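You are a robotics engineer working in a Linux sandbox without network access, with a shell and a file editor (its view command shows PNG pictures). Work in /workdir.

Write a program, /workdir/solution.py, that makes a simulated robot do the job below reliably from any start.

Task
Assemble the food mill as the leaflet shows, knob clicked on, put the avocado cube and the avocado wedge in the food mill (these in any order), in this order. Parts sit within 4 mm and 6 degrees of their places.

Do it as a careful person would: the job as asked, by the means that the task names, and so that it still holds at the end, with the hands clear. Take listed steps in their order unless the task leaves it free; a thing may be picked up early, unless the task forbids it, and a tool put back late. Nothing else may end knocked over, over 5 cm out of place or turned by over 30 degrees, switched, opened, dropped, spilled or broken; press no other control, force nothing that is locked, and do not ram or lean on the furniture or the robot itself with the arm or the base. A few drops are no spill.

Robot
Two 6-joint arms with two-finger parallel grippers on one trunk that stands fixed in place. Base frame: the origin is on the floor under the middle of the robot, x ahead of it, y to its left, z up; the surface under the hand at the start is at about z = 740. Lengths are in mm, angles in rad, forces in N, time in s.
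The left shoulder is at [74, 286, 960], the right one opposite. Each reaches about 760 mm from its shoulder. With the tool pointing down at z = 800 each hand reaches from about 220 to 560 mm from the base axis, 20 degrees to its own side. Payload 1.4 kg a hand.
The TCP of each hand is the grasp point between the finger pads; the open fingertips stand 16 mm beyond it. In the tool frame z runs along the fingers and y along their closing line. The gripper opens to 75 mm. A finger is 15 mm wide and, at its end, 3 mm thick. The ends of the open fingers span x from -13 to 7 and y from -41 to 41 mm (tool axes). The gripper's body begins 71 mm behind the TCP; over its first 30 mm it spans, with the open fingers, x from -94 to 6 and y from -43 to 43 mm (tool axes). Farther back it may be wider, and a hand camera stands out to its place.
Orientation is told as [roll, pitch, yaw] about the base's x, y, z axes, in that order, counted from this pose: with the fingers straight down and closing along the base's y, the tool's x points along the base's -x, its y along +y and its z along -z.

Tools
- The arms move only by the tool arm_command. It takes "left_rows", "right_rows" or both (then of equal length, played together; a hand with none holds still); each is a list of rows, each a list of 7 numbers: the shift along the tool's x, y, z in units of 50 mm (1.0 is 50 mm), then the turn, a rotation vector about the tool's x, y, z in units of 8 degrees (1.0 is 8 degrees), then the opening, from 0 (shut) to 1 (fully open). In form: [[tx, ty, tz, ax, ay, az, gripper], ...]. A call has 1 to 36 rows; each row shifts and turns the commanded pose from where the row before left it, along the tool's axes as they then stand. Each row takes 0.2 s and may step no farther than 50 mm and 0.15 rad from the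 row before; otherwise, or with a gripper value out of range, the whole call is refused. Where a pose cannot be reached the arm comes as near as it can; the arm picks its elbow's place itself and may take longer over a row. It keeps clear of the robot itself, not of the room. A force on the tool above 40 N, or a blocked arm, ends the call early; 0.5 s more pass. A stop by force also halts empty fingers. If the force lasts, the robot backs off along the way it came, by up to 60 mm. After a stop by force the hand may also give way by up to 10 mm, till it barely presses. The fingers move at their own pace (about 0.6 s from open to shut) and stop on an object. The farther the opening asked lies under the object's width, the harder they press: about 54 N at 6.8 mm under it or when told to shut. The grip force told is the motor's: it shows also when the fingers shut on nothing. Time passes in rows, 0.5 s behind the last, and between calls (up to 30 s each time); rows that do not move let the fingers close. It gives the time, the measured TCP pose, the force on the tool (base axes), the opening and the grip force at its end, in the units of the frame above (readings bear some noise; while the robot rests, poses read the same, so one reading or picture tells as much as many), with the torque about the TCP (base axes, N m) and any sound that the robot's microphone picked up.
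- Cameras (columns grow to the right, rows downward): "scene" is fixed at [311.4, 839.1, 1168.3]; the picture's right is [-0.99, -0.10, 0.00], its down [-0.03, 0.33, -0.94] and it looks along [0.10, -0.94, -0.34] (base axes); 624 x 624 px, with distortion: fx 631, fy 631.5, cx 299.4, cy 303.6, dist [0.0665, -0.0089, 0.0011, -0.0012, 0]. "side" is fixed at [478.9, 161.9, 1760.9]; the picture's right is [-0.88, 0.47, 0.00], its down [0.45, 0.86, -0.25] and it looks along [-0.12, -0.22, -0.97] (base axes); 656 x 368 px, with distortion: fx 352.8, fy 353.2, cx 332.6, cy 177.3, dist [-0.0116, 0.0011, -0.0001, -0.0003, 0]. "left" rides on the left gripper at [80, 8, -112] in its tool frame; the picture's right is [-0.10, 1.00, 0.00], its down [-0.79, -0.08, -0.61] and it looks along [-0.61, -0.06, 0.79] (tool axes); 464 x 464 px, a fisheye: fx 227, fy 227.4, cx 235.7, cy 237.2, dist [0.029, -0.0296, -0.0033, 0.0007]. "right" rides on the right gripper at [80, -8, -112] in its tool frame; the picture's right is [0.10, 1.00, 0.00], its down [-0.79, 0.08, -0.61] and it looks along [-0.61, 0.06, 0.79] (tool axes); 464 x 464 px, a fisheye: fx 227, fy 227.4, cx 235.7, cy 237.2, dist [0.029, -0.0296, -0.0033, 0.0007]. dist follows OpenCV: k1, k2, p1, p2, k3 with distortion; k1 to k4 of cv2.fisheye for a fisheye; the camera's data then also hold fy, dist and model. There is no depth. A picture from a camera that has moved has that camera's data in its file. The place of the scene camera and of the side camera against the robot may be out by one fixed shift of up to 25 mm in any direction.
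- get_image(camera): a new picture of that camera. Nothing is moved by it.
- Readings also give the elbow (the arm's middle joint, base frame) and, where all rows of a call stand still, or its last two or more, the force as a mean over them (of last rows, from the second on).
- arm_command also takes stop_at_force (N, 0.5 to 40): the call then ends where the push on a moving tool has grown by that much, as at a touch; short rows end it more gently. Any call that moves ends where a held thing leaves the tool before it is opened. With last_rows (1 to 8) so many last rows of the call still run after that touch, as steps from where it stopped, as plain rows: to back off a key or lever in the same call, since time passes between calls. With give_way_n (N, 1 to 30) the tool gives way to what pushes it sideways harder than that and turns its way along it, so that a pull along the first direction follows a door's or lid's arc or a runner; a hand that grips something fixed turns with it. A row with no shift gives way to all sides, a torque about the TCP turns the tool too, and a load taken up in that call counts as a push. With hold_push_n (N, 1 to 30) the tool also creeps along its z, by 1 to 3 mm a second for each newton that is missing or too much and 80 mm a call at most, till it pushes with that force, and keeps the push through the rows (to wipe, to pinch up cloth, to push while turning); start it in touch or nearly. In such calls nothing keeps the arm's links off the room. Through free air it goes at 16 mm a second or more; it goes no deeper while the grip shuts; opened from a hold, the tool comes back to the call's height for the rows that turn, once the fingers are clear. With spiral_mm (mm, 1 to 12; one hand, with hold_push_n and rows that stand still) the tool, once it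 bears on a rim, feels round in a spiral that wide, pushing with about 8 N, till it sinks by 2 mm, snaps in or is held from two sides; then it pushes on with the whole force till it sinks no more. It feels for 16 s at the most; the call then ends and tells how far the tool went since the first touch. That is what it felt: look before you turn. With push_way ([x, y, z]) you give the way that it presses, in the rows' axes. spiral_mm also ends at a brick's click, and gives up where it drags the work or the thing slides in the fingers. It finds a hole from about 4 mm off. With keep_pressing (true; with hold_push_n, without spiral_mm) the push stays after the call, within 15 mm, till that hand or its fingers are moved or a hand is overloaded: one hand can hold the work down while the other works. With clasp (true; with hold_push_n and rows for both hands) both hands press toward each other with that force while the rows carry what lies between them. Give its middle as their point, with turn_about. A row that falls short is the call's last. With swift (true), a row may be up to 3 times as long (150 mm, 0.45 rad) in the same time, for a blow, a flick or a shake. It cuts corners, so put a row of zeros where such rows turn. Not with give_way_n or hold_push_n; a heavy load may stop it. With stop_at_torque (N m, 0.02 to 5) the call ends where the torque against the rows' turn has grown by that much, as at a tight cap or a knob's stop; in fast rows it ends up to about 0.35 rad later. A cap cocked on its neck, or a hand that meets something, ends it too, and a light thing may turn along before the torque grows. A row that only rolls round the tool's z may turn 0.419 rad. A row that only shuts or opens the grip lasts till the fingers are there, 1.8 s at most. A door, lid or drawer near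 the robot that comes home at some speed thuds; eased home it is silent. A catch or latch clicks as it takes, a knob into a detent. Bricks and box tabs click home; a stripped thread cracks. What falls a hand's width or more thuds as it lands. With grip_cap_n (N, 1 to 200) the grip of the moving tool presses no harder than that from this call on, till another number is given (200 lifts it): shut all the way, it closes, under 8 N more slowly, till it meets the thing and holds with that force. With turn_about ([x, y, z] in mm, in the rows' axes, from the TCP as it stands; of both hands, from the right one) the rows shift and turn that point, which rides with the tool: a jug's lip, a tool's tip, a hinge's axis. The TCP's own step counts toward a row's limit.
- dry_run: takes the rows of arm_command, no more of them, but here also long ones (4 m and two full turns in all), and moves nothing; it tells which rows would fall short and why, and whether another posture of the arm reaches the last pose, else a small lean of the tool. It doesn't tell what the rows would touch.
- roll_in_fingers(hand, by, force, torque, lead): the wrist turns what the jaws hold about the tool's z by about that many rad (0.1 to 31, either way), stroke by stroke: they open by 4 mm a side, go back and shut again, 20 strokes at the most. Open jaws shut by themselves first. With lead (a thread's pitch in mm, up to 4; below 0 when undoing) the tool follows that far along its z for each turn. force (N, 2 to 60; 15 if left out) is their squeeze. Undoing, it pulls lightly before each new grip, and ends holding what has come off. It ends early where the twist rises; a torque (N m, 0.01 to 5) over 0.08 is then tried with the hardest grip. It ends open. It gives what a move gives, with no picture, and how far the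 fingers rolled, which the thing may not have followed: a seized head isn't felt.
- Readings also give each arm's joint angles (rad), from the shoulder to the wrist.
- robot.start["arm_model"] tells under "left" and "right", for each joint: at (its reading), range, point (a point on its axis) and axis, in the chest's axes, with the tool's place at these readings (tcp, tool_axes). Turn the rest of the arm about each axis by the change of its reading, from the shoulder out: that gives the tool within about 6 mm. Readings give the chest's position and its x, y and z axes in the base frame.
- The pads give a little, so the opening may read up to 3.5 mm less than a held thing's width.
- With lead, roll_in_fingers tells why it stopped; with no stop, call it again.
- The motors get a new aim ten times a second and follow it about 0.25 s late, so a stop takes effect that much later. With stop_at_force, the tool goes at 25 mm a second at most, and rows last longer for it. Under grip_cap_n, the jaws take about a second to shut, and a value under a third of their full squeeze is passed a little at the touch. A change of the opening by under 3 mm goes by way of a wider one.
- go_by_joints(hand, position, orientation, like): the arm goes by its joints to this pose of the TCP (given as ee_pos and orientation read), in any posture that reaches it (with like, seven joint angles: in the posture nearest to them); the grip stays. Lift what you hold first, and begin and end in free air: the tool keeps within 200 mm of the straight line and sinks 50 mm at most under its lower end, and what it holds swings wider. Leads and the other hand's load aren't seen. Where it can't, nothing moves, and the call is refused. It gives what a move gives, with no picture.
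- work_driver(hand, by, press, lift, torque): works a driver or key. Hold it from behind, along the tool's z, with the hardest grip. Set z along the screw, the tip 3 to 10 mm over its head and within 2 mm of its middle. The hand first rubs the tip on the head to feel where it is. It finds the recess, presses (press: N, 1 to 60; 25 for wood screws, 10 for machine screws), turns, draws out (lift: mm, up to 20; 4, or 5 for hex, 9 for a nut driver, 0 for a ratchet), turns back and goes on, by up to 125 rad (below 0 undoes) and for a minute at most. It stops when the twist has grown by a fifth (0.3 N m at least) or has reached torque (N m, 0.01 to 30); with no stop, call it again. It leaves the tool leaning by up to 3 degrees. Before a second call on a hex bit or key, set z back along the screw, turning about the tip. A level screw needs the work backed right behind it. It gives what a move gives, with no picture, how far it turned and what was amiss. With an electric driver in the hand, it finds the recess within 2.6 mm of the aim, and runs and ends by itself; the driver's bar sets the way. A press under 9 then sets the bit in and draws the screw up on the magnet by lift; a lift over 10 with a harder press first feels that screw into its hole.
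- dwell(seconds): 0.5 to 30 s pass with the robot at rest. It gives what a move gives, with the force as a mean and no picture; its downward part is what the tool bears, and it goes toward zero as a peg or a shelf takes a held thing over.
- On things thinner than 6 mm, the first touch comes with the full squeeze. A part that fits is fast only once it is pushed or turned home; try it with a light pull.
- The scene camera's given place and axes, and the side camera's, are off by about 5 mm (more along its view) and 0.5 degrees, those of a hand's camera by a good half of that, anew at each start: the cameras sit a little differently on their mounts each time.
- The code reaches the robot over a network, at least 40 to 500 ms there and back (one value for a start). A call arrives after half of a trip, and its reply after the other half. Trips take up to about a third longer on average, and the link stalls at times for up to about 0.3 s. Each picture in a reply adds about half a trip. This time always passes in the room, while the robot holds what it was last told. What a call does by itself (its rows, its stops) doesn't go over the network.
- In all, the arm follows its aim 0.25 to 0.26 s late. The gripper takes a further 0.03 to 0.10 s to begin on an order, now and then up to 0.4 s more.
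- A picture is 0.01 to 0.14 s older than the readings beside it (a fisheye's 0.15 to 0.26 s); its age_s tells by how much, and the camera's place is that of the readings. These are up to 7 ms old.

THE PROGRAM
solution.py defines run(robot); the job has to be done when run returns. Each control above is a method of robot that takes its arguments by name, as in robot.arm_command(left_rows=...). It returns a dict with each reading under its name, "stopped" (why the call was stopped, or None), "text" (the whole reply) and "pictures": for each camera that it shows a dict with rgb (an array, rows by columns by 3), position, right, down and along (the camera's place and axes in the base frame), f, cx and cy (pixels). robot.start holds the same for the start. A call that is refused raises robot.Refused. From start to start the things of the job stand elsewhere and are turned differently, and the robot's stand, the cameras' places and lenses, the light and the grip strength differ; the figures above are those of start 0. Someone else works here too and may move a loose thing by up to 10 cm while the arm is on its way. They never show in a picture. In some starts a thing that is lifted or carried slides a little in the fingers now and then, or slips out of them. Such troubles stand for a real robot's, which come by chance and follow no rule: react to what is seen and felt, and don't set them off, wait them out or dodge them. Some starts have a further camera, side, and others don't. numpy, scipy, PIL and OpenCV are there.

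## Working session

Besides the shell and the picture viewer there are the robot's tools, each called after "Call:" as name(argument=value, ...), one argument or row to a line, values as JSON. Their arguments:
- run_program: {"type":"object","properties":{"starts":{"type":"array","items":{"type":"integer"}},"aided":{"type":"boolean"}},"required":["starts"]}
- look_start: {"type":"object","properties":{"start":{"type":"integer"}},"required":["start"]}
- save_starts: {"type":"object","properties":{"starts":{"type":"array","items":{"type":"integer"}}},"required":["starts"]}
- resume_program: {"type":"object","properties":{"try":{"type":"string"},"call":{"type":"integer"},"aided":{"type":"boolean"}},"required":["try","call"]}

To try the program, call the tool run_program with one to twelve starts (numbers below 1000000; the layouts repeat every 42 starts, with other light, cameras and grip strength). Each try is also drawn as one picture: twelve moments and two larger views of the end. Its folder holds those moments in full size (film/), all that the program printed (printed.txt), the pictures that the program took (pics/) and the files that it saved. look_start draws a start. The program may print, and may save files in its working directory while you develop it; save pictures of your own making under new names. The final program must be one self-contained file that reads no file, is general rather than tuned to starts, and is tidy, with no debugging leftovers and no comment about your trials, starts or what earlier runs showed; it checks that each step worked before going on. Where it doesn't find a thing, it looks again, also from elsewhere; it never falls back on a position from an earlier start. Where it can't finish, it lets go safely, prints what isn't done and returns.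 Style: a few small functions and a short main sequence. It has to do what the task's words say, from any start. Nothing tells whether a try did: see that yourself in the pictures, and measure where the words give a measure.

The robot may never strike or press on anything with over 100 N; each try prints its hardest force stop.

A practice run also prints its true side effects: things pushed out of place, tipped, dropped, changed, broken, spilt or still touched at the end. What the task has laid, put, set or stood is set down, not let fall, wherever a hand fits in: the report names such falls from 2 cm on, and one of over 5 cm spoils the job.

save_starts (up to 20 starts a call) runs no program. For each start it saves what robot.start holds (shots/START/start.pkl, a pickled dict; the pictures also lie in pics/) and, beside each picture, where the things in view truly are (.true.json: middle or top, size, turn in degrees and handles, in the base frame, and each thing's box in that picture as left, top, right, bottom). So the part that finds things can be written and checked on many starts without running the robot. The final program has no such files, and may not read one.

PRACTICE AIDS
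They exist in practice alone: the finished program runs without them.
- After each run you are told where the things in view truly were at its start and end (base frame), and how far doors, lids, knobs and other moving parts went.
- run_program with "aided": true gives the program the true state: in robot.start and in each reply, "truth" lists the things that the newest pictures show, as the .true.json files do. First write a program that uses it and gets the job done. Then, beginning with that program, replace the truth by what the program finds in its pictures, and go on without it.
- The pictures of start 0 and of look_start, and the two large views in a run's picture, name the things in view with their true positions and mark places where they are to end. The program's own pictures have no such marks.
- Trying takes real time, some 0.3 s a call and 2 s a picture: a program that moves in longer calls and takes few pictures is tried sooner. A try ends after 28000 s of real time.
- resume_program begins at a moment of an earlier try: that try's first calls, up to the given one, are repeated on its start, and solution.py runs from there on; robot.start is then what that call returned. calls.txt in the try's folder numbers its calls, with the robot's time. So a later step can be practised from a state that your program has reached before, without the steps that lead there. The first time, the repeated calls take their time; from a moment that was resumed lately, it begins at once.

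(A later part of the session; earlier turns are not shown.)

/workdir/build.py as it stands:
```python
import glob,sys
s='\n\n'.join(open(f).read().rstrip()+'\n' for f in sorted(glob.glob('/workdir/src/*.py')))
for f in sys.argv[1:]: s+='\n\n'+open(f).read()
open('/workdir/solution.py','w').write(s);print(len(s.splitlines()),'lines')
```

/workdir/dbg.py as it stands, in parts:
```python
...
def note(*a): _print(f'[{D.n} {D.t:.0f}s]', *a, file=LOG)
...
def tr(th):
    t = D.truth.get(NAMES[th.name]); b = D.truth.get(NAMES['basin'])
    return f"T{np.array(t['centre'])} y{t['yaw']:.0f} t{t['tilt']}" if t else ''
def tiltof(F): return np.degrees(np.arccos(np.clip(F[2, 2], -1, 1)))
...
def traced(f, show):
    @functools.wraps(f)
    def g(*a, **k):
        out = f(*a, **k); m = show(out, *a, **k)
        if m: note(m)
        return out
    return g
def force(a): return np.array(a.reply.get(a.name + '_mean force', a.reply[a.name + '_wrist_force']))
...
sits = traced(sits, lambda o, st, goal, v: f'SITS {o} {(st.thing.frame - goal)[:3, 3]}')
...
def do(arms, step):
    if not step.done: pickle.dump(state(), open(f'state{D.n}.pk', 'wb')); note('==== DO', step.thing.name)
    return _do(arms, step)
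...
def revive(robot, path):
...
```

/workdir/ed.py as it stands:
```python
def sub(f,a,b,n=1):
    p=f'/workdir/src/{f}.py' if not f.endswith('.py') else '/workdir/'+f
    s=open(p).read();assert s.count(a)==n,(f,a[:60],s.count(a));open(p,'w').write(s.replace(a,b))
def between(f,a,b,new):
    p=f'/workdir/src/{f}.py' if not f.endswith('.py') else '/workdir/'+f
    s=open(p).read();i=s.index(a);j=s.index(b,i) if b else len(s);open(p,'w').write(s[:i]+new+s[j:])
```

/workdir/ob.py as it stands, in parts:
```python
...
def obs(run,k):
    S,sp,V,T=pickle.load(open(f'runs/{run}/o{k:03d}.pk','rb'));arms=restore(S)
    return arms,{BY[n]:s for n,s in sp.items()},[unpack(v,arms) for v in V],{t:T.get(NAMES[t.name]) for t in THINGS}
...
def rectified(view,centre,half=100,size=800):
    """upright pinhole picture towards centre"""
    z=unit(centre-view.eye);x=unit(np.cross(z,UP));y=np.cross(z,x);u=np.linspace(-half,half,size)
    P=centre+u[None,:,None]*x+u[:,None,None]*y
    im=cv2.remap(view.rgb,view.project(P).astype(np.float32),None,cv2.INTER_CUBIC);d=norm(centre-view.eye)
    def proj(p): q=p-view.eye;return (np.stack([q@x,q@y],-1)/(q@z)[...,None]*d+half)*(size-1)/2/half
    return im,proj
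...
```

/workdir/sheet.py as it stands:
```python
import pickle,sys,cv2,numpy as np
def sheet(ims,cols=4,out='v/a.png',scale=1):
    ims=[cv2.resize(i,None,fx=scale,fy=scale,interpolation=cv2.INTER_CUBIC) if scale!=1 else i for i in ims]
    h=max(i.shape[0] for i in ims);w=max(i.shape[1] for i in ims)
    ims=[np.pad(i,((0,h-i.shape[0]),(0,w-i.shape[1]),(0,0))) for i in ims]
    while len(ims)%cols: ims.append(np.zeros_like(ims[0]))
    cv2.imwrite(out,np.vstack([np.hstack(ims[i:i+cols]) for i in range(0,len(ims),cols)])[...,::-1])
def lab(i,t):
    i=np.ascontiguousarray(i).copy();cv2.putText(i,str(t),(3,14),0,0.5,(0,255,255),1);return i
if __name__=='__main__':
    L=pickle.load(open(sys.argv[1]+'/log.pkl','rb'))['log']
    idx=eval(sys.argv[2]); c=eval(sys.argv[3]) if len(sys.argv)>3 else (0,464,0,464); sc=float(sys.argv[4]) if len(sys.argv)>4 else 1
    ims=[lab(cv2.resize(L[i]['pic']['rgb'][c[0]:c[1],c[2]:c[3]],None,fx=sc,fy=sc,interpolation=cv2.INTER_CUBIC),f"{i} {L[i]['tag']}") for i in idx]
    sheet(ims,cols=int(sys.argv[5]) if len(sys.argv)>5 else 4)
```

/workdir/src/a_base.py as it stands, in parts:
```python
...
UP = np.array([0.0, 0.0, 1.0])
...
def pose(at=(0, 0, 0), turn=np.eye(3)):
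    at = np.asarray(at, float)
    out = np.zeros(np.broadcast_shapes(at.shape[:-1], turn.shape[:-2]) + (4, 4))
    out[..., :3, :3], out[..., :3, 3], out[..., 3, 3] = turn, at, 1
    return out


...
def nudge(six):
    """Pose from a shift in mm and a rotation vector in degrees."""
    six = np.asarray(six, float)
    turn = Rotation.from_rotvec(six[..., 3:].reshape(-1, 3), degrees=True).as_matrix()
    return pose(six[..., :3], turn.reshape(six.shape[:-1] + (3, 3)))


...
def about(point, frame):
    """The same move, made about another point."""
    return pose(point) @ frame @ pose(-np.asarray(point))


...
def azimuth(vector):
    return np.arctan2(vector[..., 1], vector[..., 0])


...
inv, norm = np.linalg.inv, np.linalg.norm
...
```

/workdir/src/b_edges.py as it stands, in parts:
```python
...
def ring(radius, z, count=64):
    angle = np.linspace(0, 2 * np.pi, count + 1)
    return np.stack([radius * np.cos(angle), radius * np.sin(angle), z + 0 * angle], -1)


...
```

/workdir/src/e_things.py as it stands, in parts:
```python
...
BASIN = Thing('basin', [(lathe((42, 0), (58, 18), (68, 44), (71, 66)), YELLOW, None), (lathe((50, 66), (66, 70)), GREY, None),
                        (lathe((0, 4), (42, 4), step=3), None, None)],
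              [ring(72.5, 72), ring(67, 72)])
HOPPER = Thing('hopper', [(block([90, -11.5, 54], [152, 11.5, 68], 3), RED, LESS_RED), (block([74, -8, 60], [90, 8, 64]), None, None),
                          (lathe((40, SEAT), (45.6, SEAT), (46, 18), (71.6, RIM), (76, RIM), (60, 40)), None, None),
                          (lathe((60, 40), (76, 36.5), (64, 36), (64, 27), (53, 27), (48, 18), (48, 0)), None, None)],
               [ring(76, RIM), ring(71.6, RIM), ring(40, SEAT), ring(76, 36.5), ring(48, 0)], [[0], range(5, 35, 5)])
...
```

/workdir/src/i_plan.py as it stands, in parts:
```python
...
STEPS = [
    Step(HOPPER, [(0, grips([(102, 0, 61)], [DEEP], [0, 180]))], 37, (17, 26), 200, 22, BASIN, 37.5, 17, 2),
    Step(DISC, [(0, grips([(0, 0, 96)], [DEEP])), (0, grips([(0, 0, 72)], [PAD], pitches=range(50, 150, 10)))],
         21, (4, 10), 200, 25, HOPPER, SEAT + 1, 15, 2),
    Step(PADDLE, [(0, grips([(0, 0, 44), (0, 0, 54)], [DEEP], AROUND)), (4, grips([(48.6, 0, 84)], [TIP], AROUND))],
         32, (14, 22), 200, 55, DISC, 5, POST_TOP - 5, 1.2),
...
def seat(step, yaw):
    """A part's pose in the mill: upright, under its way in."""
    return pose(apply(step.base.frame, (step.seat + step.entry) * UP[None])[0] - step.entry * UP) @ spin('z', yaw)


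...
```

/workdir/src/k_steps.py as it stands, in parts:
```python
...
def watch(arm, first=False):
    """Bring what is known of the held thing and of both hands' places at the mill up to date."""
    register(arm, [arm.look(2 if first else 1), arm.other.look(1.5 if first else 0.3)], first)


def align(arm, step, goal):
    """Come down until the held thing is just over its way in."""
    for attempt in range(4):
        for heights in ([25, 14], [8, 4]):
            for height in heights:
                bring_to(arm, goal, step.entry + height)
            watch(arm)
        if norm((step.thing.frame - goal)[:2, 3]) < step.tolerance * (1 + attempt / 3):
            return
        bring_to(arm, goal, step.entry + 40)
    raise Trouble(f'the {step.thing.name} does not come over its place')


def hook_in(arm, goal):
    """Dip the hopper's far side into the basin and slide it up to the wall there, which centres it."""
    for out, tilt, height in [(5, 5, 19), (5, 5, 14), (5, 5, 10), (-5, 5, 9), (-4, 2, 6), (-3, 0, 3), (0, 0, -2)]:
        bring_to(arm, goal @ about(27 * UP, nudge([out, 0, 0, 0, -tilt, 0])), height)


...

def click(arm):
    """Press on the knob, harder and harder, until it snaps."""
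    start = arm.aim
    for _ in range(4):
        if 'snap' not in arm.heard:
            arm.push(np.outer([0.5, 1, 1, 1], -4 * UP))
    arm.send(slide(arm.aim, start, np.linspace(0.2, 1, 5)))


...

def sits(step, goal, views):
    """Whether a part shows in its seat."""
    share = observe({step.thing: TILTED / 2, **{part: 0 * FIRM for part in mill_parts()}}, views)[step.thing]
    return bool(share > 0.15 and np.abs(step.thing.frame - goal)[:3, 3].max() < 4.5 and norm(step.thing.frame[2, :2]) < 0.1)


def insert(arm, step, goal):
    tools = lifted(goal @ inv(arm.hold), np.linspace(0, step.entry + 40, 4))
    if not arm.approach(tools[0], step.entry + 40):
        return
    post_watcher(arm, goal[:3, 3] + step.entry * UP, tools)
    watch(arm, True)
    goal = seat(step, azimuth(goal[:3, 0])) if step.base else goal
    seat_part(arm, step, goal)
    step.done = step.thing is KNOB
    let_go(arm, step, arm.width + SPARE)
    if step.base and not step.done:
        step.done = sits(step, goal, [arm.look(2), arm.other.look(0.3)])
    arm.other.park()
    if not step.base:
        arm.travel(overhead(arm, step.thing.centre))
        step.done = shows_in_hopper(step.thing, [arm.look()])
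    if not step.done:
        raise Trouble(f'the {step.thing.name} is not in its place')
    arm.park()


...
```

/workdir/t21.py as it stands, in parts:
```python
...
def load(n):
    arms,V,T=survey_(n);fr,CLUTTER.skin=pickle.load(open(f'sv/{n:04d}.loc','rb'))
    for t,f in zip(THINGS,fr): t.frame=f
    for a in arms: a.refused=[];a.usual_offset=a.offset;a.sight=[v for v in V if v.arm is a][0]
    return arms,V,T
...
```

```bash
cd /workdir && cat src/j_look.py dbg.py r1.py res.sh lg.sh ob.py
```

```text
# ---------------------------------------------------------------- looking

SURVEY = [  # for the left hand: x, y, heading, pitch, roll
    (300, 330, 0, -10, 0), (290, 120, -20, -10, 0), (430, 0, -40, 20, 0), (545, 40, -25, 30, 0),
    (550, 140, -15, 30, -80), (540, 360, 10, 22, 0), (400, 290, 70, 20, 0), (380, 380, -80, 20, 0)]
SURVEY_SHIFTS = [0, 30, -20] * 3
FIRM, LEVEL, TILTED = np.array([[0.3, 0.3, 0.3, 0.1, 0.1, 0.5], [4, 4, 3, 0.1, 0.1, 6], [4, 4, 3, 6, 6, 6]])
HELD = np.array([2, 0.4, 2, 0.7, 4, 0.7])


def tour(arms, shift):
    """Pictures from all over the counter, one arm after the other."""
    views = []
    for arm in arms:
        for x, y, *angles in SURVEY:
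            heading, pitch, roll = np.radians(angles)
            arm.travel(pointing([x, -arm.side * (y + shift), 945], -arm.side * heading, pitch) @ spin('z', arm.side * roll))
            views.append(arm.look(0.8))
        arm.park()
    return views


def learn_camera(arm, views):
    """Where an arm's camera truly sits, and the counter's colour in it."""
    for view in views:
        mask_hands(view)
    arm.mount, arm.wood, arm.sight = find_mount(views[2:6]), wood_tone(views), views[0]
    for view in views:
        view.correct(view.error)
        mask_hands(view, (view.tool, view.width))


def survey(arms, shift):
    """Look the counter over with the free hands. The first time, this also tells how far the joints are from their readings."""
    views, new = tour([arm for arm in arms if not arm.load], shift), [] if ATLAS.views else arms
    for arm in new:
        learn_camera(arm, [view for view in views if view.arm is arm])
    ATLAS.extend(views)
    for arm in new:
        arm.usual_offset = np.median([view.error for view in views if view.arm is arm], 0)
    return Volume(views)


def next_step():
    return next(step for step in STEPS if not step.done)


def mill_parts():
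    return [BASIN] + [step.thing for step in STEPS if step.done and step.base]


def locate_mill(volume):
    """Find the basin, or the hopper on it; what is in there has moved along."""
    placed = [BASIN] + [step.thing for step in STEPS if step.done]
    mark, frames = placed[:2][-1], [thing.frame for thing in placed]
    before = mark.frame
    for thing in THINGS:
        thing.frame = None
    found = find(mark, volume, [36 * (mark is HOPPER)], [before] * (before is not None))
    for thing, frame in zip(placed, frames):
        thing.frame = frame if found is None else found if thing is mark else found @ inv(before) @ frame


def shows_in_hopper(thing, views):
    """Whether the views show avocado in the hopper besides any put there before. If so, this piece is taken to lie there."""
    places = DISC.frame[:3, 3] + grid(*[np.arange(-58, 59, 2)] * 2, [20])
    known = cKDTree(skins(step.thing for step in STEPS if step.done and not step.base)[:, :2])
    places = places[(norm(places - DISC.frame[:3, 3], axis=1) < 60) & (known.query(places[:, :2])[0] > 7)]
    seen = np.array([visible(view, places, depth_picture(view, skins(mill_parts()))) for view in views])
    green = np.array([sample(colours(view)[..., GREEN], view.project(places)) for view in views])
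    places = places[np.sum(seen * green, 0) > 0.5 * seen.sum(0)]
    if len(places) < 40:
        return False
    across = np.linalg.eigh(np.cov(places[:, :2].T))[1][:, 0]
    thing.frame = pose(places.mean(0) - 12 * UP) @ spin('z', azimuth(across))
    return True


def locate(volume, holding):
    """Find the mill and, unless a hand is busy holding, all loose things. What doesn't show is left where it was last seen."""
    before = {thing: thing.frame for thing in THINGS}
    locate_mill(volume)
    for thing in [thing for thing in THINGS if thing.frame is None and not holding]:
        hints = [before[thing]] * (before[thing] is not None)
        hints += [seat(step, azimuth(hint[:3, 0])) for hint in hints for step in STEPS if step.thing is thing and step.base in mill_parts()]
        floors = [0, 4, 12] * 2 + [42] * (STEPS[0].done and thing not in (CUBE, WEDGE))
        thing.frame = find(thing, volume, floors if thing.size < 70 else [0] + [36] * bool(hints), hints)
    step = next_step()
    if not step.base and step.thing.frame is None and not holding:
        step.done = shows_in_hopper(step.thing, volume.views)
    for thing in THINGS:
        thing.frame = before[thing] if thing.frame is None else thing.frame
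        if thing.frame is None and thing not in (DISH, BOARD):
            raise Trouble(f'the {thing.name} is not in sight')
    if not holding:
        orient_knob(volume.views)
        CLUTTER.skin = clutter(volume, skins(THINGS))


def cover(view, *but):
    """Points on all that may hide something in a view: the things and the other hand."""
    other = view.arm.other
    hand = np.vstack([finger_skins(other.width, 1.2), block([-94, -45, -100], [6, 45, -62])])
    return np.vstack([obstacles(CLUTTER, *but), apply(other.tool, hand)])


def best_move(things, views, moves, doubt=0.003):
    """The one of these moves that puts the things' outlines on the views' edges best; each mm costs this doubt."""
    centre = things[0].centre
    drift = norm(apply(moves, centre[None])[:, 0] - centre, axis=1) + norm(six(moves)[:, 3:], axis=1) / 2
    score = -doubt * len(views) * drift
    for view in views:
        depth, outlines = depth_picture(view, cover(view)), []
        for thing in things:
            points, ways, edges = np.hsplit(thing.outline(view, thing.frame), 3)
            outlines.append(np.hstack([apply(thing.frame, points), ways @ thing.frame[:3, :3].T, edges]))
        outline = np.vstack(outlines)
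        outline = outline[visible(view, outline[:, :3], depth)]
        if len(outline) > 10:
            score += edge_score(view, moves, outline[::len(outline) // 150 + 1])
    return moves[score.argmax()]


def shifts(way, sideways, lengthways=0.0):
    """Moves across a direction and along it, up to these distances."""
    steps = [np.arange(-reach, reach + 0.1, 1.5) for reach in (lengthways, sideways, sideways)]
    return pose(grid(*steps) @ np.linalg.svd(way[None])[2])


def relocate(view, move):
    """Take it that a view's hand truly is where this move brings it."""
    view.correct(inverse(view.arm.side, move @ view.tool) - view.q)
    view.arm.correct(view.error)


def observe(spreads, views, reaches=(5, 4, 3, 2, 1.5)):
    """Fit things, each with how far it may be off, and the views to each other; a held thing is off in the tool's axes.
    Gives the share of each thing's outline that showed where it should."""
    things, count = list(spreads), len(spreads)
    holders = {view.arm.load: j for j, view in enumerate(views)}
    pivots = [views[holders[thing]].tool @ pose(PAD) if thing in holders else pose(thing.centre) for thing in things]
    centre, starts = things[0].centre, [inv(pivot) @ thing.frame for pivot, thing in zip(pivots, things)]

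    def drift(x, j):
        return about(centre, nudge(x[..., 6 * (count + j):][..., :6]))

    def moved(x, i):
        frame = pivots[i] @ nudge(x[..., 6 * i:6 * i + 6]) @ starts[i]
        return drift(x, holders[things[i]]) @ frame if things[i] in holders else frame

    spread = np.r_[np.ravel(list(spreads.values())), np.outer([view.play for view in views], [1, 1, 1, 0.12, 0.12, 0.12]).ravel()]
    x, hits, counts = fit(things, views, lambda x, i, j: inv(drift(x, j)) @ moved(x, i), spread, reaches,
                          [cover(view, *things) for view in views])
    for j, view in enumerate(views):
        relocate(view, drift(x, j))
    for i, thing in enumerate(things):
        thing.frame = moved(x, i)
        if thing in holders:
            arm = views[holders[thing]].arm
            arm.hold = inv(arm.tool) @ thing.frame
    return dict(zip(things, hits.sum(1) / (counts.sum(1) + 5)))
# development harness: recording, overlays, state for resuming
import glob, pickle, time, traceback, os, json, functools
np.set_printoptions(precision=1, suppress=True, linewidth=200)
NAMES = dict(zip([t.name for t in THINGS], ['yellow pudding basin', 'mill hopper', 'blue tasting dish', 'oak peg board', 'sieve disc', 'crank paddle', 'avocado wedge', 'avocado cube', 'lock knob', 'coil spring']))
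LOG = open('log.txt', 'w', buffering=1)
_print = print
def note(*a): _print(f'[{D.n} {D.t:.0f}s]', *a, file=LOG)
class D: n = 0; t = 0; truth = {}; k = 0; arms = []
class Recorder:
    def __init__(s, robot): s.robot, s.start, s.Refused = robot, robot.start, robot.Refused; s.f = open('rec.pk', 'wb')
    def __getattr__(s, name):
        if name.startswith('__'): raise AttributeError(name)
        def call(**k):
            r = getattr(s.robot, name)(**k); D.n += 1; D.t = r.get('t', D.t)
            for t in r.get('truth') or []: D.truth[t['name']] = t
            if r.get('stopped'): note('STOPPED', r['stopped'])
            for l in r.get('text', '').split('\n') if name == 'arm_command' else []:
                if l.split(':')[0].replace('right_', '').replace('left_', '') not in ('t', 'ee_pos', 'orientation', 'wrist_force', 'torque', 'width', 'finger_force', 'joint angles', 'elbow', 'chest position', 'chest axes', 'mean force', 'truth', '') and 'joints allow' not in l: note('TEXT', l[:300])
            if name == 'dry_run' and 'short' in r['text']: note('DRY', r['text'][:120])
            pickle.dump((D.n, name, k, {a: b for a, b in r.items() if a != 'pictures'}), s.f); s.f.flush()
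            return r
        return call
def tr(th):
    t = D.truth.get(NAMES[th.name]); b = D.truth.get(NAMES['basin'])
    return f"T{np.array(t['centre'])} y{t['yaw']:.0f} t{t['tilt']}" if t else ''
def tiltof(F): return np.degrees(np.arccos(np.clip(F[2, 2], -1, 1)))
def draw(view, items, size=400, pad=14, text='', focus=None):
    Dp = depth_picture(view, np.vstack([apply(f, s.skin) for s, f in items]))
    P = [apply(f, s.outline(view, f, 2.0)[:, :3]) for s, f in items]
    A = view.project(apply(items[0][1], items[0][0].skin[::5]))
    P = [view.project(p[visible(view, p, Dp)]) for p in P]
    c = (A.min(0) + A.max(0)) / 2; r = min(232, max(45, (A.max(0) - A.min(0)).max() / 2 + pad)); k = size / 2 / r
    M = np.array([[k, 0, size / 2 - k * c[0]], [0, k, size / 2 - k * c[1]]])
    im = cv2.warpAffine(view.rgb, M, (size, size), flags=cv2.INTER_CUBIC)
    for p, col in zip(P, [(0, 255, 0), (0, 80, 255), (255, 0, 255), (0, 255, 255), (255, 255, 0), (255, 0, 0), (255, 255, 255)] * 3):
        for u in p @ M[:, :2].T + M[:, 2]: cv2.circle(im, (int(u[0] * 4), int(u[1] * 4)), 3, col, -1, cv2.LINE_AA, 2)
    cv2.putText(im, text, (3, 14), 0, 0.5, (0, 255, 255), 1)
    return im
_fit = fit
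def fit(shapes, views, place, *a, **k):
    out = _fit(shapes, views, place, *a, **k); D.last = (shapes, views, place, out); return out
def packview(v): return {**{k: x for k, x in v.__dict__.items() if k in ('width', 'play', 'q', 'error', 'frame', 'eye', 'tool', 'focal', 'centre', 'lens')}, 'arm': v.arm.name, 'rgb': cv2.imencode('.png', v.rgb)[1], 'clear': cv2.imencode('.png', v.clear)[1]}
def state():
    return dict(n=D.n, done=[s.done for s in STEPS], frames=[t.frame for t in THINGS], clutter=CLUTTER.skin.astype(np.float32), arms=[{k: (v.name if k == 'load' and v else v) for k, v in a.__dict__.items() if k not in ('robot', 'other', 'reply', 'sight')} | {'sight': packview(a.sight) if hasattr(a, 'sight') else None} for a in D.arms])
def unpack(d, arms):
    v = View.__new__(View); v.__dict__.update(d); v.arm = arms[d['arm'] == 'right']; v.rgb = cv2.imdecode(d['rgb'], -1); v.clear = cv2.imdecode(d['clear'], -1); return v
def restore(S, arms):
    for t, f in zip(THINGS, S['frames']): t.frame = f
    for s, d in zip(STEPS, S.get('done', [])): s.done = d
    if 'clutter' in S: CLUTTER.skin = S['clutter']
    for a, d in zip(arms, S['arms']):
        a.__dict__.update(d); a.load = next((t for t in THINGS if t.name == d['load']), None); a.sight = d.get('sight') and unpack(d['sight'], arms)
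_observe = observe
def observe(spreads, views, *a, **k):
    before = {t: t.frame for t in spreads}; D.k += 1; tb = [v.tool[:3, 3] for v in views]
    pickle.dump((dict(state(), clutter=np.zeros((1, 3))), {t.name: s for t, s in spreads.items()}, [packview(v) for v in views], dict(D.truth)), open(f'o{D.k:03d}.pk', 'wb'))
    out = _observe(spreads, views, *a, **k); shapes, vs, place, (x, hits, counts) = D.last
    cv2.imwrite(f'o{D.k:03d}.jpg', np.hstack([draw(v, [(s, s.frame) for i, s in enumerate(shapes)], text=f'{D.k} {v.arm.name}') for j, v in list(enumerate(vs))[-2:]])[..., ::-1])
    th = shapes[0]; rel = th.frame[:3, 3] - (DISC.frame[:3, 3] if DISC in shapes[1:] else shapes[-1].frame[:3, 3])
    note(f'o{D.k}', th.name, 'moved', th.centre - apply(before[th], th.middle[None])[0], 'drift', *[v.tool[:3, 3] - t for v, t in zip(views, tb) if v.play], f'tilt{tiltof(th.frame):.1f}', f'rel{rel}' if len(shapes) > 1 else f'z{th.frame[2, 3]:.1f}', ' '.join(f'{s.name[:3]}' + '/'.join(f'{h / (c + 1e-9):.2f}({c:.0f})' for h, c in zip(hits[i], counts[i])) for i, s in enumerate(shapes[:1] + shapes[1:]) if i == 0 or i == len(shapes) - 1), tr(th))
    return out
def traced(f, show):
    @functools.wraps(f)
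    def g(*a, **k):
        out = f(*a, **k); m = show(out, *a, **k)
        if m: note(m)
        return out
    return g
def force(a): return np.array(a.reply.get(a.name + '_mean force', a.reply[a.name + '_wrist_force']))
#(Arm.settle, lambda o, a, t, *x, **k: f'  settle {a.tool[:3, 3] - t[:3, 3]} {gap(a.tool, t)[1]:.1f}deg F{force(a)}')
Arm.shift = traced(Arm.shift, lambda o, a, t, *x, **k: f'    shift {a.tool[:3, 3] - t[:3, 3]} z{a.tool[2, 3]:.1f} lag{forward(a.side, a.q)[:3, 3] - a.aim[:3, 3]} F{force(a)} w{a.width}')
Arm.travel = traced(Arm.travel, lambda o, a, t, *x, **k: f'  travel {a.name} {t[:3, 3]} off {a.tool[:3, 3] - t[:3, 3]} {gap(a.tool, t)[1]:.1f}deg' if norm(a.tool[:3, 3] - t[:3, 3]) > 9 or a.load else '')
Arm.set_fingers = traced(Arm.set_fingers, lambda o, a, *x, **k: f"  fingers {a.width} {a.reply[a.name + '_finger_force']}N")
def desc(side, tool): return f"h{np.degrees(azimuth(-tool[:3, 0])):.0f} p{np.degrees(np.arctan2(-tool[2, 0], -tool[2, 2])):.0f} q{inverse(side, tool)}"
choose_grip = traced(choose_grip, lambda o, arms, st: f'GRIP {st.thing.name} {o[0].name} {desc(o[0].side, st.thing.frame @ o[1])} {plan.cost:.1f}')
choose_goal = traced(choose_goal, lambda o, arms, a, st: f'GOAL {"mill" if len(o) == 1 else "rest"} {o[0][:3, 3]} {desc(a.side, o[0] @ inv(a.hold))} {plan.cost:.1f}')
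sits = traced(sits, lambda o, st, goal, v: f'SITS {o} {(st.thing.frame - goal)[:3, 3]}')
shows_in_hopper = traced(shows_in_hopper, lambda o, *x: f'GREEN {o} {x[0].frame is not None and x[0].centre} {tr(x[0])}')
lower = traced(lower, lambda o, *x: f'LOWER {o:.1f}')
find = traced(find, lambda o, t, *x: f'  find {t.name} {find.share:.2f} ' + ('NONE ' if o is None else f'{apply(o, t.middle[None])[0]} t{tiltof(o):.0f} ') + tr(t))
orient_knob = traced(orient_knob, lambda o, v: f'  knob tilt {tiltof(KNOB.frame):.0f} {1e5 * hole_contrast(KNOB.frame, v):.2f} {1e5 * hole_contrast(KNOB.frame @ KNOB_FLIP, v):.2f}')
def print(*a): note('PRINT', *a); _print(*a)
best_move = traced(best_move, lambda o, th, *x: f'  best_move {th[0].name} {apply(o, th[0].centre[None])[0] - th[0].centre} {norm(six(o)[3:]):.0f}deg')
_init = Arm.__init__
def init(a, *x): _init(a, *x); D.arms.append(a)
Arm.__init__ = init
_do = do
def do(arms, step):
    if not step.done: pickle.dump(state(), open(f'state{D.n}.pk', 'wb')); note('==== DO', step.thing.name)
    return _do(arms, step)
_sih = shows_in_hopper
def shows_in_hopper(thing, views):
    pickle.dump((state(), [packview(v) for v in views], dict(D.truth)), open(f'green{D.n}.pk', 'wb')); return _sih(thing, views)
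_locate = locate
def locate(volume, *a):
    pickle.dump((state(), [packview(v) for v in volume.views], dict(D.truth)), open(f'survey{D.n}.pk', 'wb')); return _locate(volume, *a)
_run = run
SURVEY_SHIFTS = SURVEY_SHIFTS[:3]
Arm.approach = traced(Arm.approach, lambda o, a, t, h: f'  approach {o} {a.name} {t[:3, 3]} off {a.tool[:3, 3] - lifted(t, h)[:3, 3]} trunk {trunk_gap(t):.0f}')
post_watcher = traced(post_watcher, lambda o, a, spot, tools: f'WATCHER {a.other.tool[:3, 3]} q{a.other.q} room {arm_gap(-a.side, a.other.tool[None], tools)[0]:.0f}')
def run(robot):
    robot = Recorder(robot)
    try: (resumed if 'resumed' in globals() else _run)(robot)
    except Exception: note(traceback.format_exc()); print(traceback.format_exc()[-300:])
    pickle.dump(state(), open(f'state{D.n}.pk', 'wb'))
def revive(robot, path):
    arms = [Arm.__new__(Arm), Arm.__new__(Arm)]; S = pickle.load(open('/workdir/runs/' + path, 'rb')); restore(S, arms); D.n = S['n']; D.arms = arms
    for a, o in zip(arms, arms[::-1]): a.robot, a.other = robot, o
    r = robot.dwell(seconds=0.5)
    for f in sorted(glob.glob(os.path.dirname('/workdir/runs/' + path) + '/survey*.pk'), key=lambda f: int(f.split('survey')[1][:-3]))[:1]:
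        ATLAS.views = [unpack(v, arms) for v in pickle.load(open(f, 'rb'))[1]]
        for v in ATLAS.views: add_features(v); add_grain(v)
    for a in arms: a.read(r)
    return arms
_sp = seat_part
def seat_part(arm, step, goal):
    for k in range(7):
        g = pose(ring(4, 0, 7)[k]) @ goal
        align(arm, step, g); note('OFFSET', (g - goal)[:3, 3], step.thing.frame[:3, 3] - BASIN.frame[:3, 3], tr(BASIN))
        lower(arm, step, g)
        bring_to(arm, goal, step.entry + 5); bring_to(arm, goal, step.entry + 40)
    _sp(arm, step, goal)
def resumed(robot):
    arms = revive(robot, '022_start5/state44.pk')
    do(arms, STEPS[0])
bring_to = traced(bring_to, lambda o, a, g, h: f'   hook {h} {apply(a.load.frame, 27 * UP[None])[0] - 27 * UP - BASIN.frame[:3, 3]} t{tiltof(a.load.frame):.1f} F{force(a)}' if h < 15 else '')
#!/bin/bash
# res.sh RUN N first last
cat > r1.py <<F
def resumed(robot):
    arms = revive(robot, '$1/state$2.pk')
    for step in STEPS[$3:$4]:
        do(arms, step)
F
python3 build.py dbg.py r1.py
#!/bin/bash
# lg.sh RUN [from] [to] : condensed log between call numbers
awk -v a=${2:-0} -v b=${3:-99999} '{n=substr($1,2)+0} $1!~/^\[/ || (n>=a && n<=b)' runs/$1/log.txt | sed 's/  */ /g; s/\[ /[/g' | cut -c1-${W:-200}
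from dev import *
NAMES=dict(zip([t.name for t in THINGS],['yellow pudding basin','mill hopper','blue tasting dish','oak peg board','sieve disc','crank paddle','avocado wedge','avocado cube','lock knob','coil spring']))
BY={t.name:t for t in THINGS}
def unpack(d,arms):
    v=View.__new__(View);v.__dict__.update(d);v.arm=arms[d['arm']=='right'];v.rgb=cv2.imdecode(d['rgb'],-1);v.clear=cv2.imdecode(d['clear'],-1);return v
def restore(S):
    arms=[Arm.__new__(Arm),Arm.__new__(Arm)]
    for t,f in zip(THINGS,S['frames']): t.frame=f
    CLUTTER.skin=S['clutter']
    for s,d in zip(STEPS,S.get('done',[])): s.done=d
    for a,d,o in zip(arms,S['arms'],arms[::-1]):
        a.__dict__.update(d);a.other=o;a.load=BY.get(d['load']);a.sight=d.get('sight') and unpack(d['sight'],arms)
        if 'tool' not in d: a.correct(a.offset)
    return arms
def obs(run,k):
    S,sp,V,T=pickle.load(open(f'runs/{run}/o{k:03d}.pk','rb'));arms=restore(S)
    return arms,{BY[n]:s for n,s in sp.items()},[unpack(v,arms) for v in V],{t:T.get(NAMES[t.name]) for t in THINGS}
def state(run,n=None):
    if n is None: n=max(int(f.split('state')[1][:-3]) for f in glob.glob(f'runs/{run}/state*.pk'))
    return restore(pickle.load(open(f'runs/{run}/state{n}.pk','rb')))
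def rectified(view,centre,half=100,size=800):
    """upright pinhole picture towards centre"""
    z=unit(centre-view.eye);x=unit(np.cross(z,UP));y=np.cross(z,x);u=np.linspace(-half,half,size)
    P=centre+u[None,:,None]*x+u[:,None,None]*y
    im=cv2.remap(view.rgb,view.project(P).astype(np.float32),None,cv2.INTER_CUBIC);d=norm(centre-view.eye)
    def proj(p): q=p-view.eye;return (np.stack([q@x,q@y],-1)/(q@z)[...,None]*d+half)*(size-1)/2/half
    return im,proj
def dots(im,p,col=(0,255,0),r=3):
    for u in p: cv2.circle(im,(int(u[0]*4),int(u[1]*4)),r,col,-1,cv2.LINE_AA,2)
def survey_(name):
    S,V,T=pickle.load(open(name if '/' in str(name) else f'sv/{int(name):04d}.pk','rb'));arms=restore(S)
    V=[dict(v,play=0.8) for v in V]
    return arms,[unpack(v,arms) for v in V],{t:T.get(NAMES[t.name]) for t in THINGS}|{n:t for n,t in T.items() if n not in NAMES.values()}
SV=sorted(int(f[3:7]) for f in glob.glob('sv/????.pk'))
def tiltof(F): return np.degrees(np.arccos(np.clip(F[2,2],-1,1)))
def align_truth(T):
    """rigid planar map from truth to the survey's frame"""
    A=np.array([T[t]['centre'][:2] for t in (BASIN,DISH,DISC,CUBE,WEDGE)]);B=np.array([t.centre[:2] for t in (BASIN,DISH,DISC,CUBE,WEDGE)])
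    a,b=A-A.mean(0),B-B.mean(0);ang=np.arctan2((a[:,0]*b[:,1]-a[:,1]*b[:,0]).sum(),(a*b).sum())
    return pose([*B.mean(0),0])@spin('z',ang)@pose([*-A.mean(0),0])
```

```bash
cd /workdir && ls runs | tail -20 && ./lg.sh 022_start5 44 90 | grep -v 'shift' | head -50; cat sh.py
```

```text
013_start0
014_start18
014_start3
015_start18
015_start3
016_start18
017_start18
018_start18
019_start3
019_start6
020_start3
020_start6
021_start0
022_start23
022_start3
022_start5
022_start8
023_start5
024_start5
025_start5
[44 104s] fingers 75.1 0.1N
[44 104s] find basin 0.86 [382.8 111.7 774.2] t0 T[378. 117. 776.] y-103 t0
[44 104s] find hopper 0.78 [397.3 329.1 774.7] t0 T[390. 335. 774.] y-91 t0
[44 104s] find dish 0.79 [269.5 -140.1 742.3] t0 T[269. -138. 744.] y-4 t0
[44 104s] find board 0.60 [408.3 -86.8 761.1] t0 T[407. -82. 757.] y-85 t0
[44 104s] find disc 0.85 [546.4 -23.4 793.1] t0 T[544. -16. 793.] y-89 t0
[44 104s] find paddle 0.82 [417. -58.9 797.8] t2 T[415. -53. 800.] y5 t2
[44 104s] find avocado wedge 0.93 [298.6 -142.9 752.9] t0 T[298. -140. 756.] y2 t0
[44 104s] find avocado cube 0.79 [241.1 -137.3 754.7] t0 T[240. -136. 756.] y-10 t0
[44 104s] find knob 0.69 [278.5 -194.5 750.4] t90 T[279. -192. 752.] y-165 t85
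[44 104s] find spring 0.66 [537.6 107. 749.1] t0 T[533. 114. 750.] y29 t0
[44 104s] knob tilt 90 0.16 -0.05
[44 104s] ==== DO hopper
[44 104s] GRIP hopper left h-92 p-15 q[0.3 0.6 1.9 0.8 1.8 -1.2] 0.5
[46 140s] approach True left [395.6 267.8 806.3] off [1.4 0.9 2.5] trunk 167
[47 140s] best_move hopper [-0.1 -1.5 -0.1] 0deg
[47 140s] o1 hopper moved [0.5 0.1 0.7] drift tilt0.3 z741.4 hop0.91(947) T[390. 335. 774.] y-91 t0
[50 145s] best_move hopper [0. 0. 0.] 0deg
[50 145s] o2 hopper moved [0.2 -0.8 -0.2] drift [0.1 -0.8 -0.3] tilt0.3 z741.2 hop0.91(948)/0.86(985) T[390. 335. 774.] y-91 t0
[53 149s] best_move hopper [-0. 0.1 -1.5] 0deg
[53 149s] o3 hopper moved [0. -0.3 1.2] drift [0. -0.2 -0.3] [-0. -0.2 -0.3] tilt0.3 z740.9 hop0.91(948)/0.86(985)/0.83(993) T[390. 335. 774.] y-91 t0
[54 152s] fingers 21.6 49.9N
[57 157s] GOAL mill [382.8 111.7 775.2] h70 p-15 q[0. 0.6 1.7 0.9 1.3 1.2] 0.3
[59 165s] approach True left [416.7 204.8 840.6] off [1. 3.8 -3.6] trunk 202
[61 173s] WATCHER [306.8 149.8 953. ] q[1.3 0.4 1.8 -0. 2.4 0.5] room 38
[63 173s] best_move basin [1.5 3. 0. ] 0deg
[63 173s] best_move hopper [0.1 0.3 1.5] 0deg
[63 173s] o4 hopper moved [-0.4 1.3 -0.8] drift [-0.3 1.8 0.7] [2.9 -0.1 -2.4] tilt2.4 rel[1.2 5.8 86.8] hop0.74(869)/0.63(756) bas0.00(0)/0.71(335) T[393. 158. 861.] y71 t2
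[67 181s] o5 hopper moved [-0.4 0.5 0.3] drift [-0.4 0.5 0.4] [0.1 0. 0.1] tilt0.0 rel[-0.9 -0.1 69. ] hop0.74(868)/0.77(776) bas0.00(0)/0.47(286) T[392. 154. 841.] y71 t1
[71 185s] o6 hopper moved [-1.1 0.4 0.1] drift [-1. 0.3 0.1] [-0.1 0. -0.2] tilt0.1 rel[-1.7 0.2 57.1] hop0.75(867)/0.75(734) bas0.00(0)/0.44(256) T[392. 154. 829.] y71 t1
[77 192s] o7 hopper moved [-1.3 0.8 0.5] drift [-1.4 0.6 0.3] [-0.3 -0. -0.5] tilt1.7 rel[0.7 -4.6 45.3] hop0.72(869)/0.43(750) bas0.00(0)/0.88(204) T[395. 151. 817.] y71 t2
[77 192s] LOWER 9.3
[82 199s] o8 hopper moved [2.1 -0.2 -0.2] drift [2.2 -0. 0. ] [0.1 0.1 0.4] tilt0.4 rel[2.4 -1.7 72.7] hop0.75(869)/0.73(755) bas0.00(0)/0.58(303) T[395. 153. 844.] y71 t1
[86 204s] o9 hopper moved [-0.6 0.3 -0. ] drift [-0.5 0.3 0. ] [-0. 0. -0.] tilt0.2 rel[-1.9 -0.9 58.8] hop0.75(866)/0.78(702) bas0.00(0)/0.48(260) T[392. 153. 831.] y71 t1
import sys,cv2,numpy as np
from sheet import sheet
run=sys.argv[1];idx=eval(sys.argv[2]);cols=int(sys.argv[3]) if len(sys.argv)>3 else 2;sc=float(sys.argv[4]) if len(sys.argv)>4 else 1
sheet([cv2.imread(f'runs/{run}/o{i:03d}.jpg')[...,::-1] for i in idx],cols,scale=sc)
```

```bash
cd /workdir && export OMP_NUM_THREADS=1 OPENBLAS_NUM_THREADS=1 && cat dev.py sheet.py && cat > t22.py <<'E'
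from ob import *
from sheet import sheet
ims=[]
for k in (4,6):
    arms,sp,V,T=obs('022_start5',k)
    for v in V:
        im,pr=rectified(v,BASIN.frame[:3,3]+75*UP,110,640)
        ims.append(im)
sheet(ims,2)
E
python3 t22.py
```

```text
import glob,pickle,json,time,sys
for f in sorted(glob.glob('/workdir/src/*.py')): exec(compile(open(f).read(),f,'exec'))
from sheet import sheet,lab
np.set_printoptions(precision=2,suppress=True,linewidth=200)
def picframe(p):
    return pose(p['position'],Rotation.from_matrix(np.array([p['right'],p['down'],p['along']]).T).as_matrix())
def readframe(r,h): return pose(r[h+'_ee_pos'],Rotation.from_euler('xyz',r[h+'_orientation']).as_matrix())@spin('y',np.pi)
def draw(view,items,size=464,pad=12,g=1,centre=None,r=None,text=''):
    D=depth_picture(view,np.vstack([np.zeros((0,3))]+[apply(f,s.skin) for s,f in items if isinstance(s,Shape)]))
    P=[apply(f,s.outline(view,f,2.0)[:,:3] if isinstance(s,Shape) else s) for s,f in items]
    P=[view.project(p[visible(view,p,D)] if isinstance(s,Shape) else p) for p,(s,f) in zip(P,items)]
    A=np.vstack(P) if sum(map(len,P)) else np.array([[0,0],[464,464.]])
    c=(A.min(0)+A.max(0))/2 if centre is None else np.array(centre,float);r=r or min(232,(A.max(0)-A.min(0)).max()/2+pad);k=size/2/r
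    M=np.array([[k,0,size/2-k*c[0]],[0,k,size/2-k*c[1]]])
    im=cv2.warpAffine((255*(view.rgb/255.)**g).astype(np.uint8),M,(size,size),flags=cv2.INTER_CUBIC)
    for p,col in zip(P,[(0,255,0),(0,80,255),(255,0,255),(0,255,255),(255,255,0),(255,0,0),(255,255,255)]*3):
        for u in p@M[:,:2].T+M[:,2]: cv2.circle(im,(int(u[0]*4),int(u[1]*4)),3,col,-1,cv2.LINE_AA,2)
    return lab(im,text)
import pickle,sys,cv2,numpy as np
def sheet(ims,cols=4,out='v/a.png',scale=1):
    ims=[cv2.resize(i,None,fx=scale,fy=scale,interpolation=cv2.INTER_CUBIC) if scale!=1 else i for i in ims]
    h=max(i.shape[0] for i in ims);w=max(i.shape[1] for i in ims)
    ims=[np.pad(i,((0,h-i.shape[0]),(0,w-i.shape[1]),(0,0))) for i in ims]
    while len(ims)%cols: ims.append(np.zeros_like(ims[0]))
    cv2.imwrite(out,np.vstack([np.hstack(ims[i:i+cols]) for i in range(0,len(ims),cols)])[...,::-1])
def lab(i,t):
    i=np.ascontiguousarray(i).copy();cv2.putText(i,str(t),(3,14),0,0.5,(0,255,255),1);return i
if __name__=='__main__':
    L=pickle.load(open(sys.argv[1]+'/log.pkl','rb'))['log']
    idx=eval(sys.argv[2]); c=eval(sys.argv[3]) if len(sys.argv)>3 else (0,464,0,464); sc=float(sys.argv[4]) if len(sys.argv)>4 else 1
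    ims=[lab(cv2.resize(L[i]['pic']['rgb'][c[0]:c[1],c[2]:c[3]],None,fx=sc,fy=sc,interpolation=cv2.INTER_CUBIC),f"{i} {L[i]['tag']}") for i in idx]
    sheet(ims,cols=int(sys.argv[5]) if len(sys.argv)>5 else 4)
```

View /workdir/v/a.png

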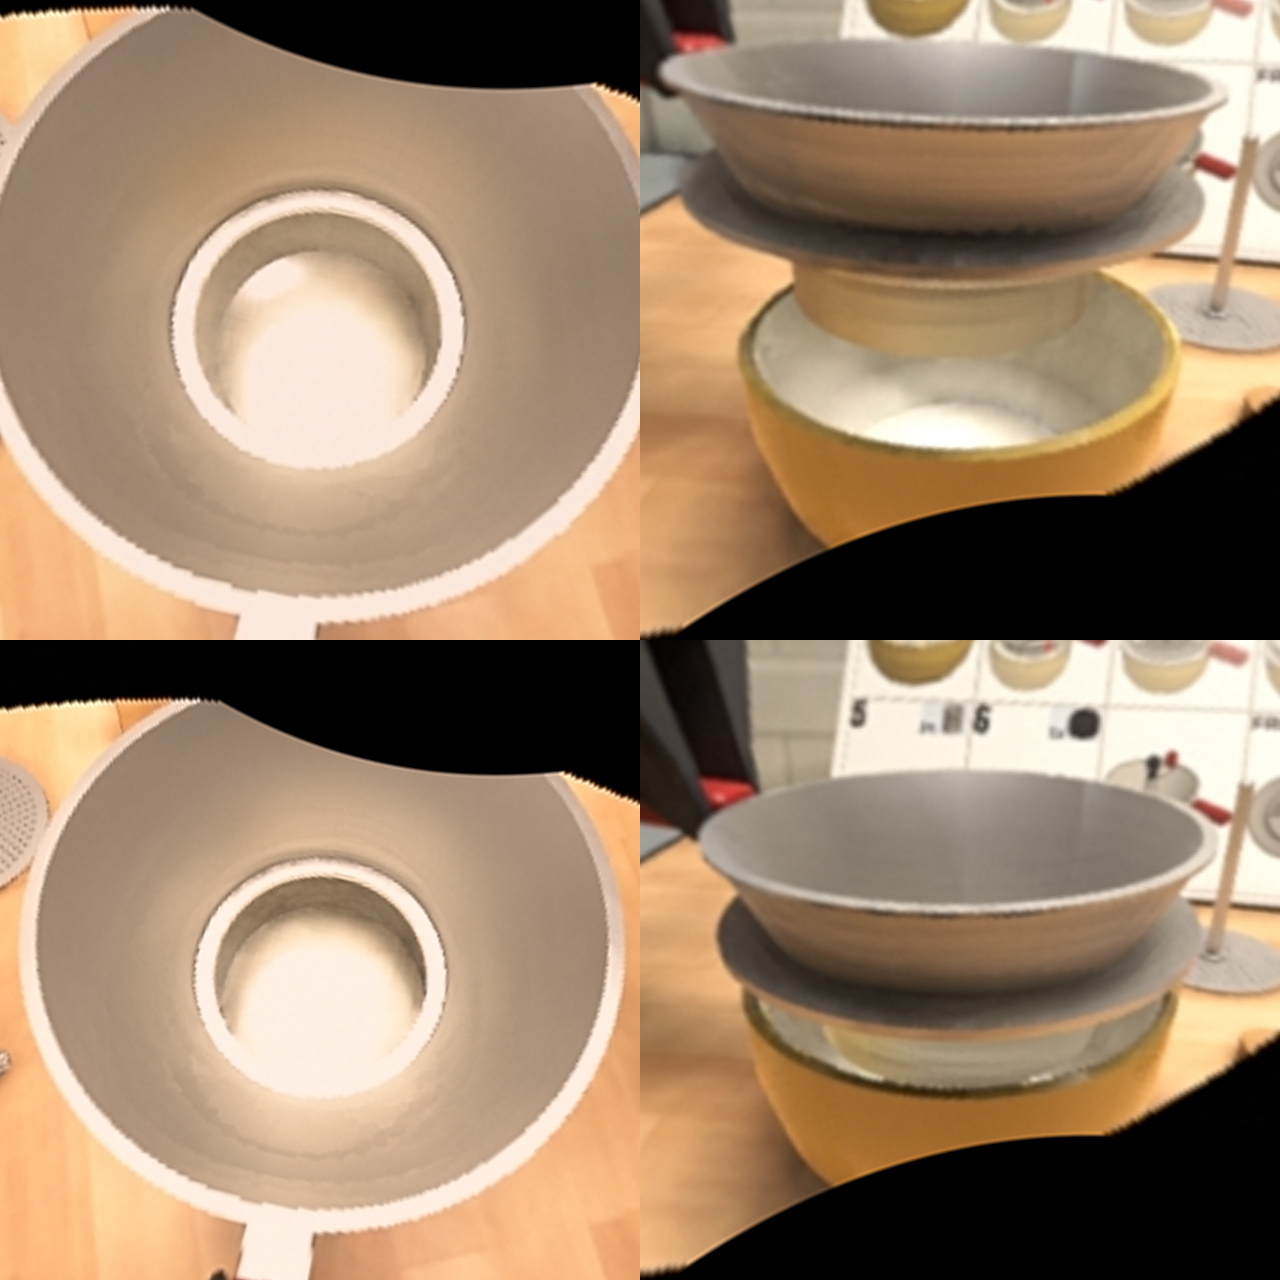

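```bash
cd /workdir && cat > e5.py <<'E'
from ed import *
f='src/k_steps.py'
between(f,'def hook_in','def click','''def hooked(goal, tilt=15, back=6):
    """The hopper's pose with its handle raised by tilt, so that only its far side dips into the basin, and drawn back."""
    return goal @ about([-72, 0, 36], nudge([back, 0, 0, 0, -tilt, 0]))


def hook_in(arm, goal):
    """Dip the hopper's far side into the basin, slide it up to the wall there, which centres it, and lower the handle."""
    for tilt, back, height in [(15, 6, 6), (15, 6, 0), (15, 0, -1), (12, -3, -1), (8, -5, -1), (4, -6, -1), (1, -6, -2), (0, -6, -3)]:
        bring_to(arm, hooked(goal, tilt, back), height)


def lower(arm, step, goal):
    """Come down until the held thing is at its goal or bears on something; gives its height over the goal."""
    align(arm, step, hooked(goal) if step.thing is HOPPER else goal)
    if step.thing is HOPPER:
        hook_in(arm, goal)
    else:
        for height in np.linspace(step.entry + 4, -2, int(step.entry / 12) + 4)[1:]:
            if bring_to(arm, goal, height) > 5:
                break
    watch(arm, step.thing is HOPPER)
    return (step.thing.frame - goal)[2, 3]


''')
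sub(f,'''        align(arm, step, goal)
        height = lower(arm, step, goal)
''','''        goal = seat(step, azimuth(goal[:3, 0])) if step.base else goal
        height = lower(arm, step, goal)
''')
sub(f,'''    goal = seat(step, azimuth(goal[:3, 0])) if step.base else goal
    seat_part''','''    seat_part''')
sub(f,'''def sits(step, goal, views):
    """Whether a part shows in its seat."""
''','''def sits(step, views):
    """Whether a part shows in its seat."""
''')
sub(f,"np.abs(step.thing.frame - goal)[:3, 3].max()","np.abs(step.thing.frame - seat(step, 0))[:3, 3].max()")
sub(f,"sits(step, goal, [arm","sits(step, [arm")
sub('dbg.py',"lambda o, st, goal, v: f'SITS {o} {(st.thing.frame - goal)[:3, 3]}'","lambda o, st, v: f'SITS {o} {(st.thing.frame - seat(st, 0))[:3, 3]}'")
E
cat ed.py; python3 e5.py; cat > r1.py <<'E'
_sp = seat_part
def seat_part(arm, step, goal):
    for k in range(5):
        goal = seat(step, azimuth(goal[:3, 0]))
        g = pose(ring(4, 0, 5)[k]) @ goal
        note('OFFSET', (g - goal)[:3, 3], tr(BASIN))
        lower(arm, step, g); note('RESULT', step.thing.frame[:3, 3] - BASIN.frame[:3, 3], tr(BASIN), tr(HOPPER))
        goal = seat(step, azimuth(goal[:3, 0]))
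        bring_to(arm, goal, step.entry + 5); bring_to(arm, goal, step.entry + 40)
    _sp(arm, step, goal)
def resumed(robot):
    arms = revive(robot, '022_start5/state44.pk')
    do(arms, STEPS[0])
bring_to = traced(bring_to, lambda o, a, g, h: f'   hook {h} {inv(g)[:3, :3] @ (a.load.frame - g)[:3, 3]} t{tiltof(a.load.frame):.1f} F{force(a)}' if h < 15 else '')
E
python3 build.py dbg.py r1.py; sed -n '/^def hooked/,/^def sits/p' src/k_steps.py
```

```text
def sub(f,a,b,n=1):
    p=f'/workdir/src/{f}.py' if not f.endswith('.py') else '/workdir/'+f
    s=open(p).read();assert s.count(a)==n,(f,a[:60],s.count(a));open(p,'w').write(s.replace(a,b))
def between(f,a,b,new):
    p=f'/workdir/src/{f}.py' if not f.endswith('.py') else '/workdir/'+f
    s=open(p).read();i=s.index(a);j=s.index(b,i) if b else len(s);open(p,'w').write(s[:i]+new+s[j:])
1706 lines
def hooked(goal, tilt=15, back=6):
    """The hopper's pose with its handle raised by tilt, so that only its far side dips into the basin, and drawn back."""
    return goal @ about([-72, 0, 36], nudge([back, 0, 0, 0, -tilt, 0]))


def hook_in(arm, goal):
    """Dip the hopper's far side into the basin, slide it up to the wall there, which centres it, and lower the handle."""
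    for tilt, back, height in [(15, 6, 6), (15, 6, 0), (15, 0, -1), (12, -3, -1), (8, -5, -1), (4, -6, -1), (1, -6, -2), (0, -6, -3)]:
        bring_to(arm, hooked(goal, tilt, back), height)


def lower(arm, step, goal):
    """Come down until the held thing is at its goal or bears on something; gives its height over the goal."""
    align(arm, step, hooked(goal) if step.thing is HOPPER else goal)
    if step.thing is HOPPER:
        hook_in(arm, goal)
    else:
        for height in np.linspace(step.entry + 4, -2, int(step.entry / 12) + 4)[1:]:
            if bring_to(arm, goal, height) > 5:
                break
    watch(arm, step.thing is HOPPER)
    return (step.thing.frame - goal)[2, 3]


def click(arm):
    """Press on the knob, harder and harder, until it snaps."""
    start = arm.aim
    for _ in range(4):
        if 'snap' not in arm.heard:
            arm.push(np.outer([0.5, 1, 1, 1], -4 * UP))
    arm.send(slide(arm.aim, start, np.linspace(0.2, 1, 5)))


def seat_part(arm, step, goal):
    arm.heard = ''
    for _ in range(3):
        goal = seat(step, azimuth(goal[:3, 0])) if step.base else goal
        height = lower(arm, step, goal)
        if step.thing is KNOB and height < 8:
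            click(arm)
        if 'snap' in arm.heard if step.thing is KNOB else height < (4 if step.base else 20):
            return
        bring_to(arm, goal, step.entry + 40)
    if step.thing is KNOB:  # its hole may be at the other end
        arm.hold = arm.hold @ KNOB_FLIP
    raise Trouble(f'the {step.thing.name} does not go home')


def sits(step, views):
```

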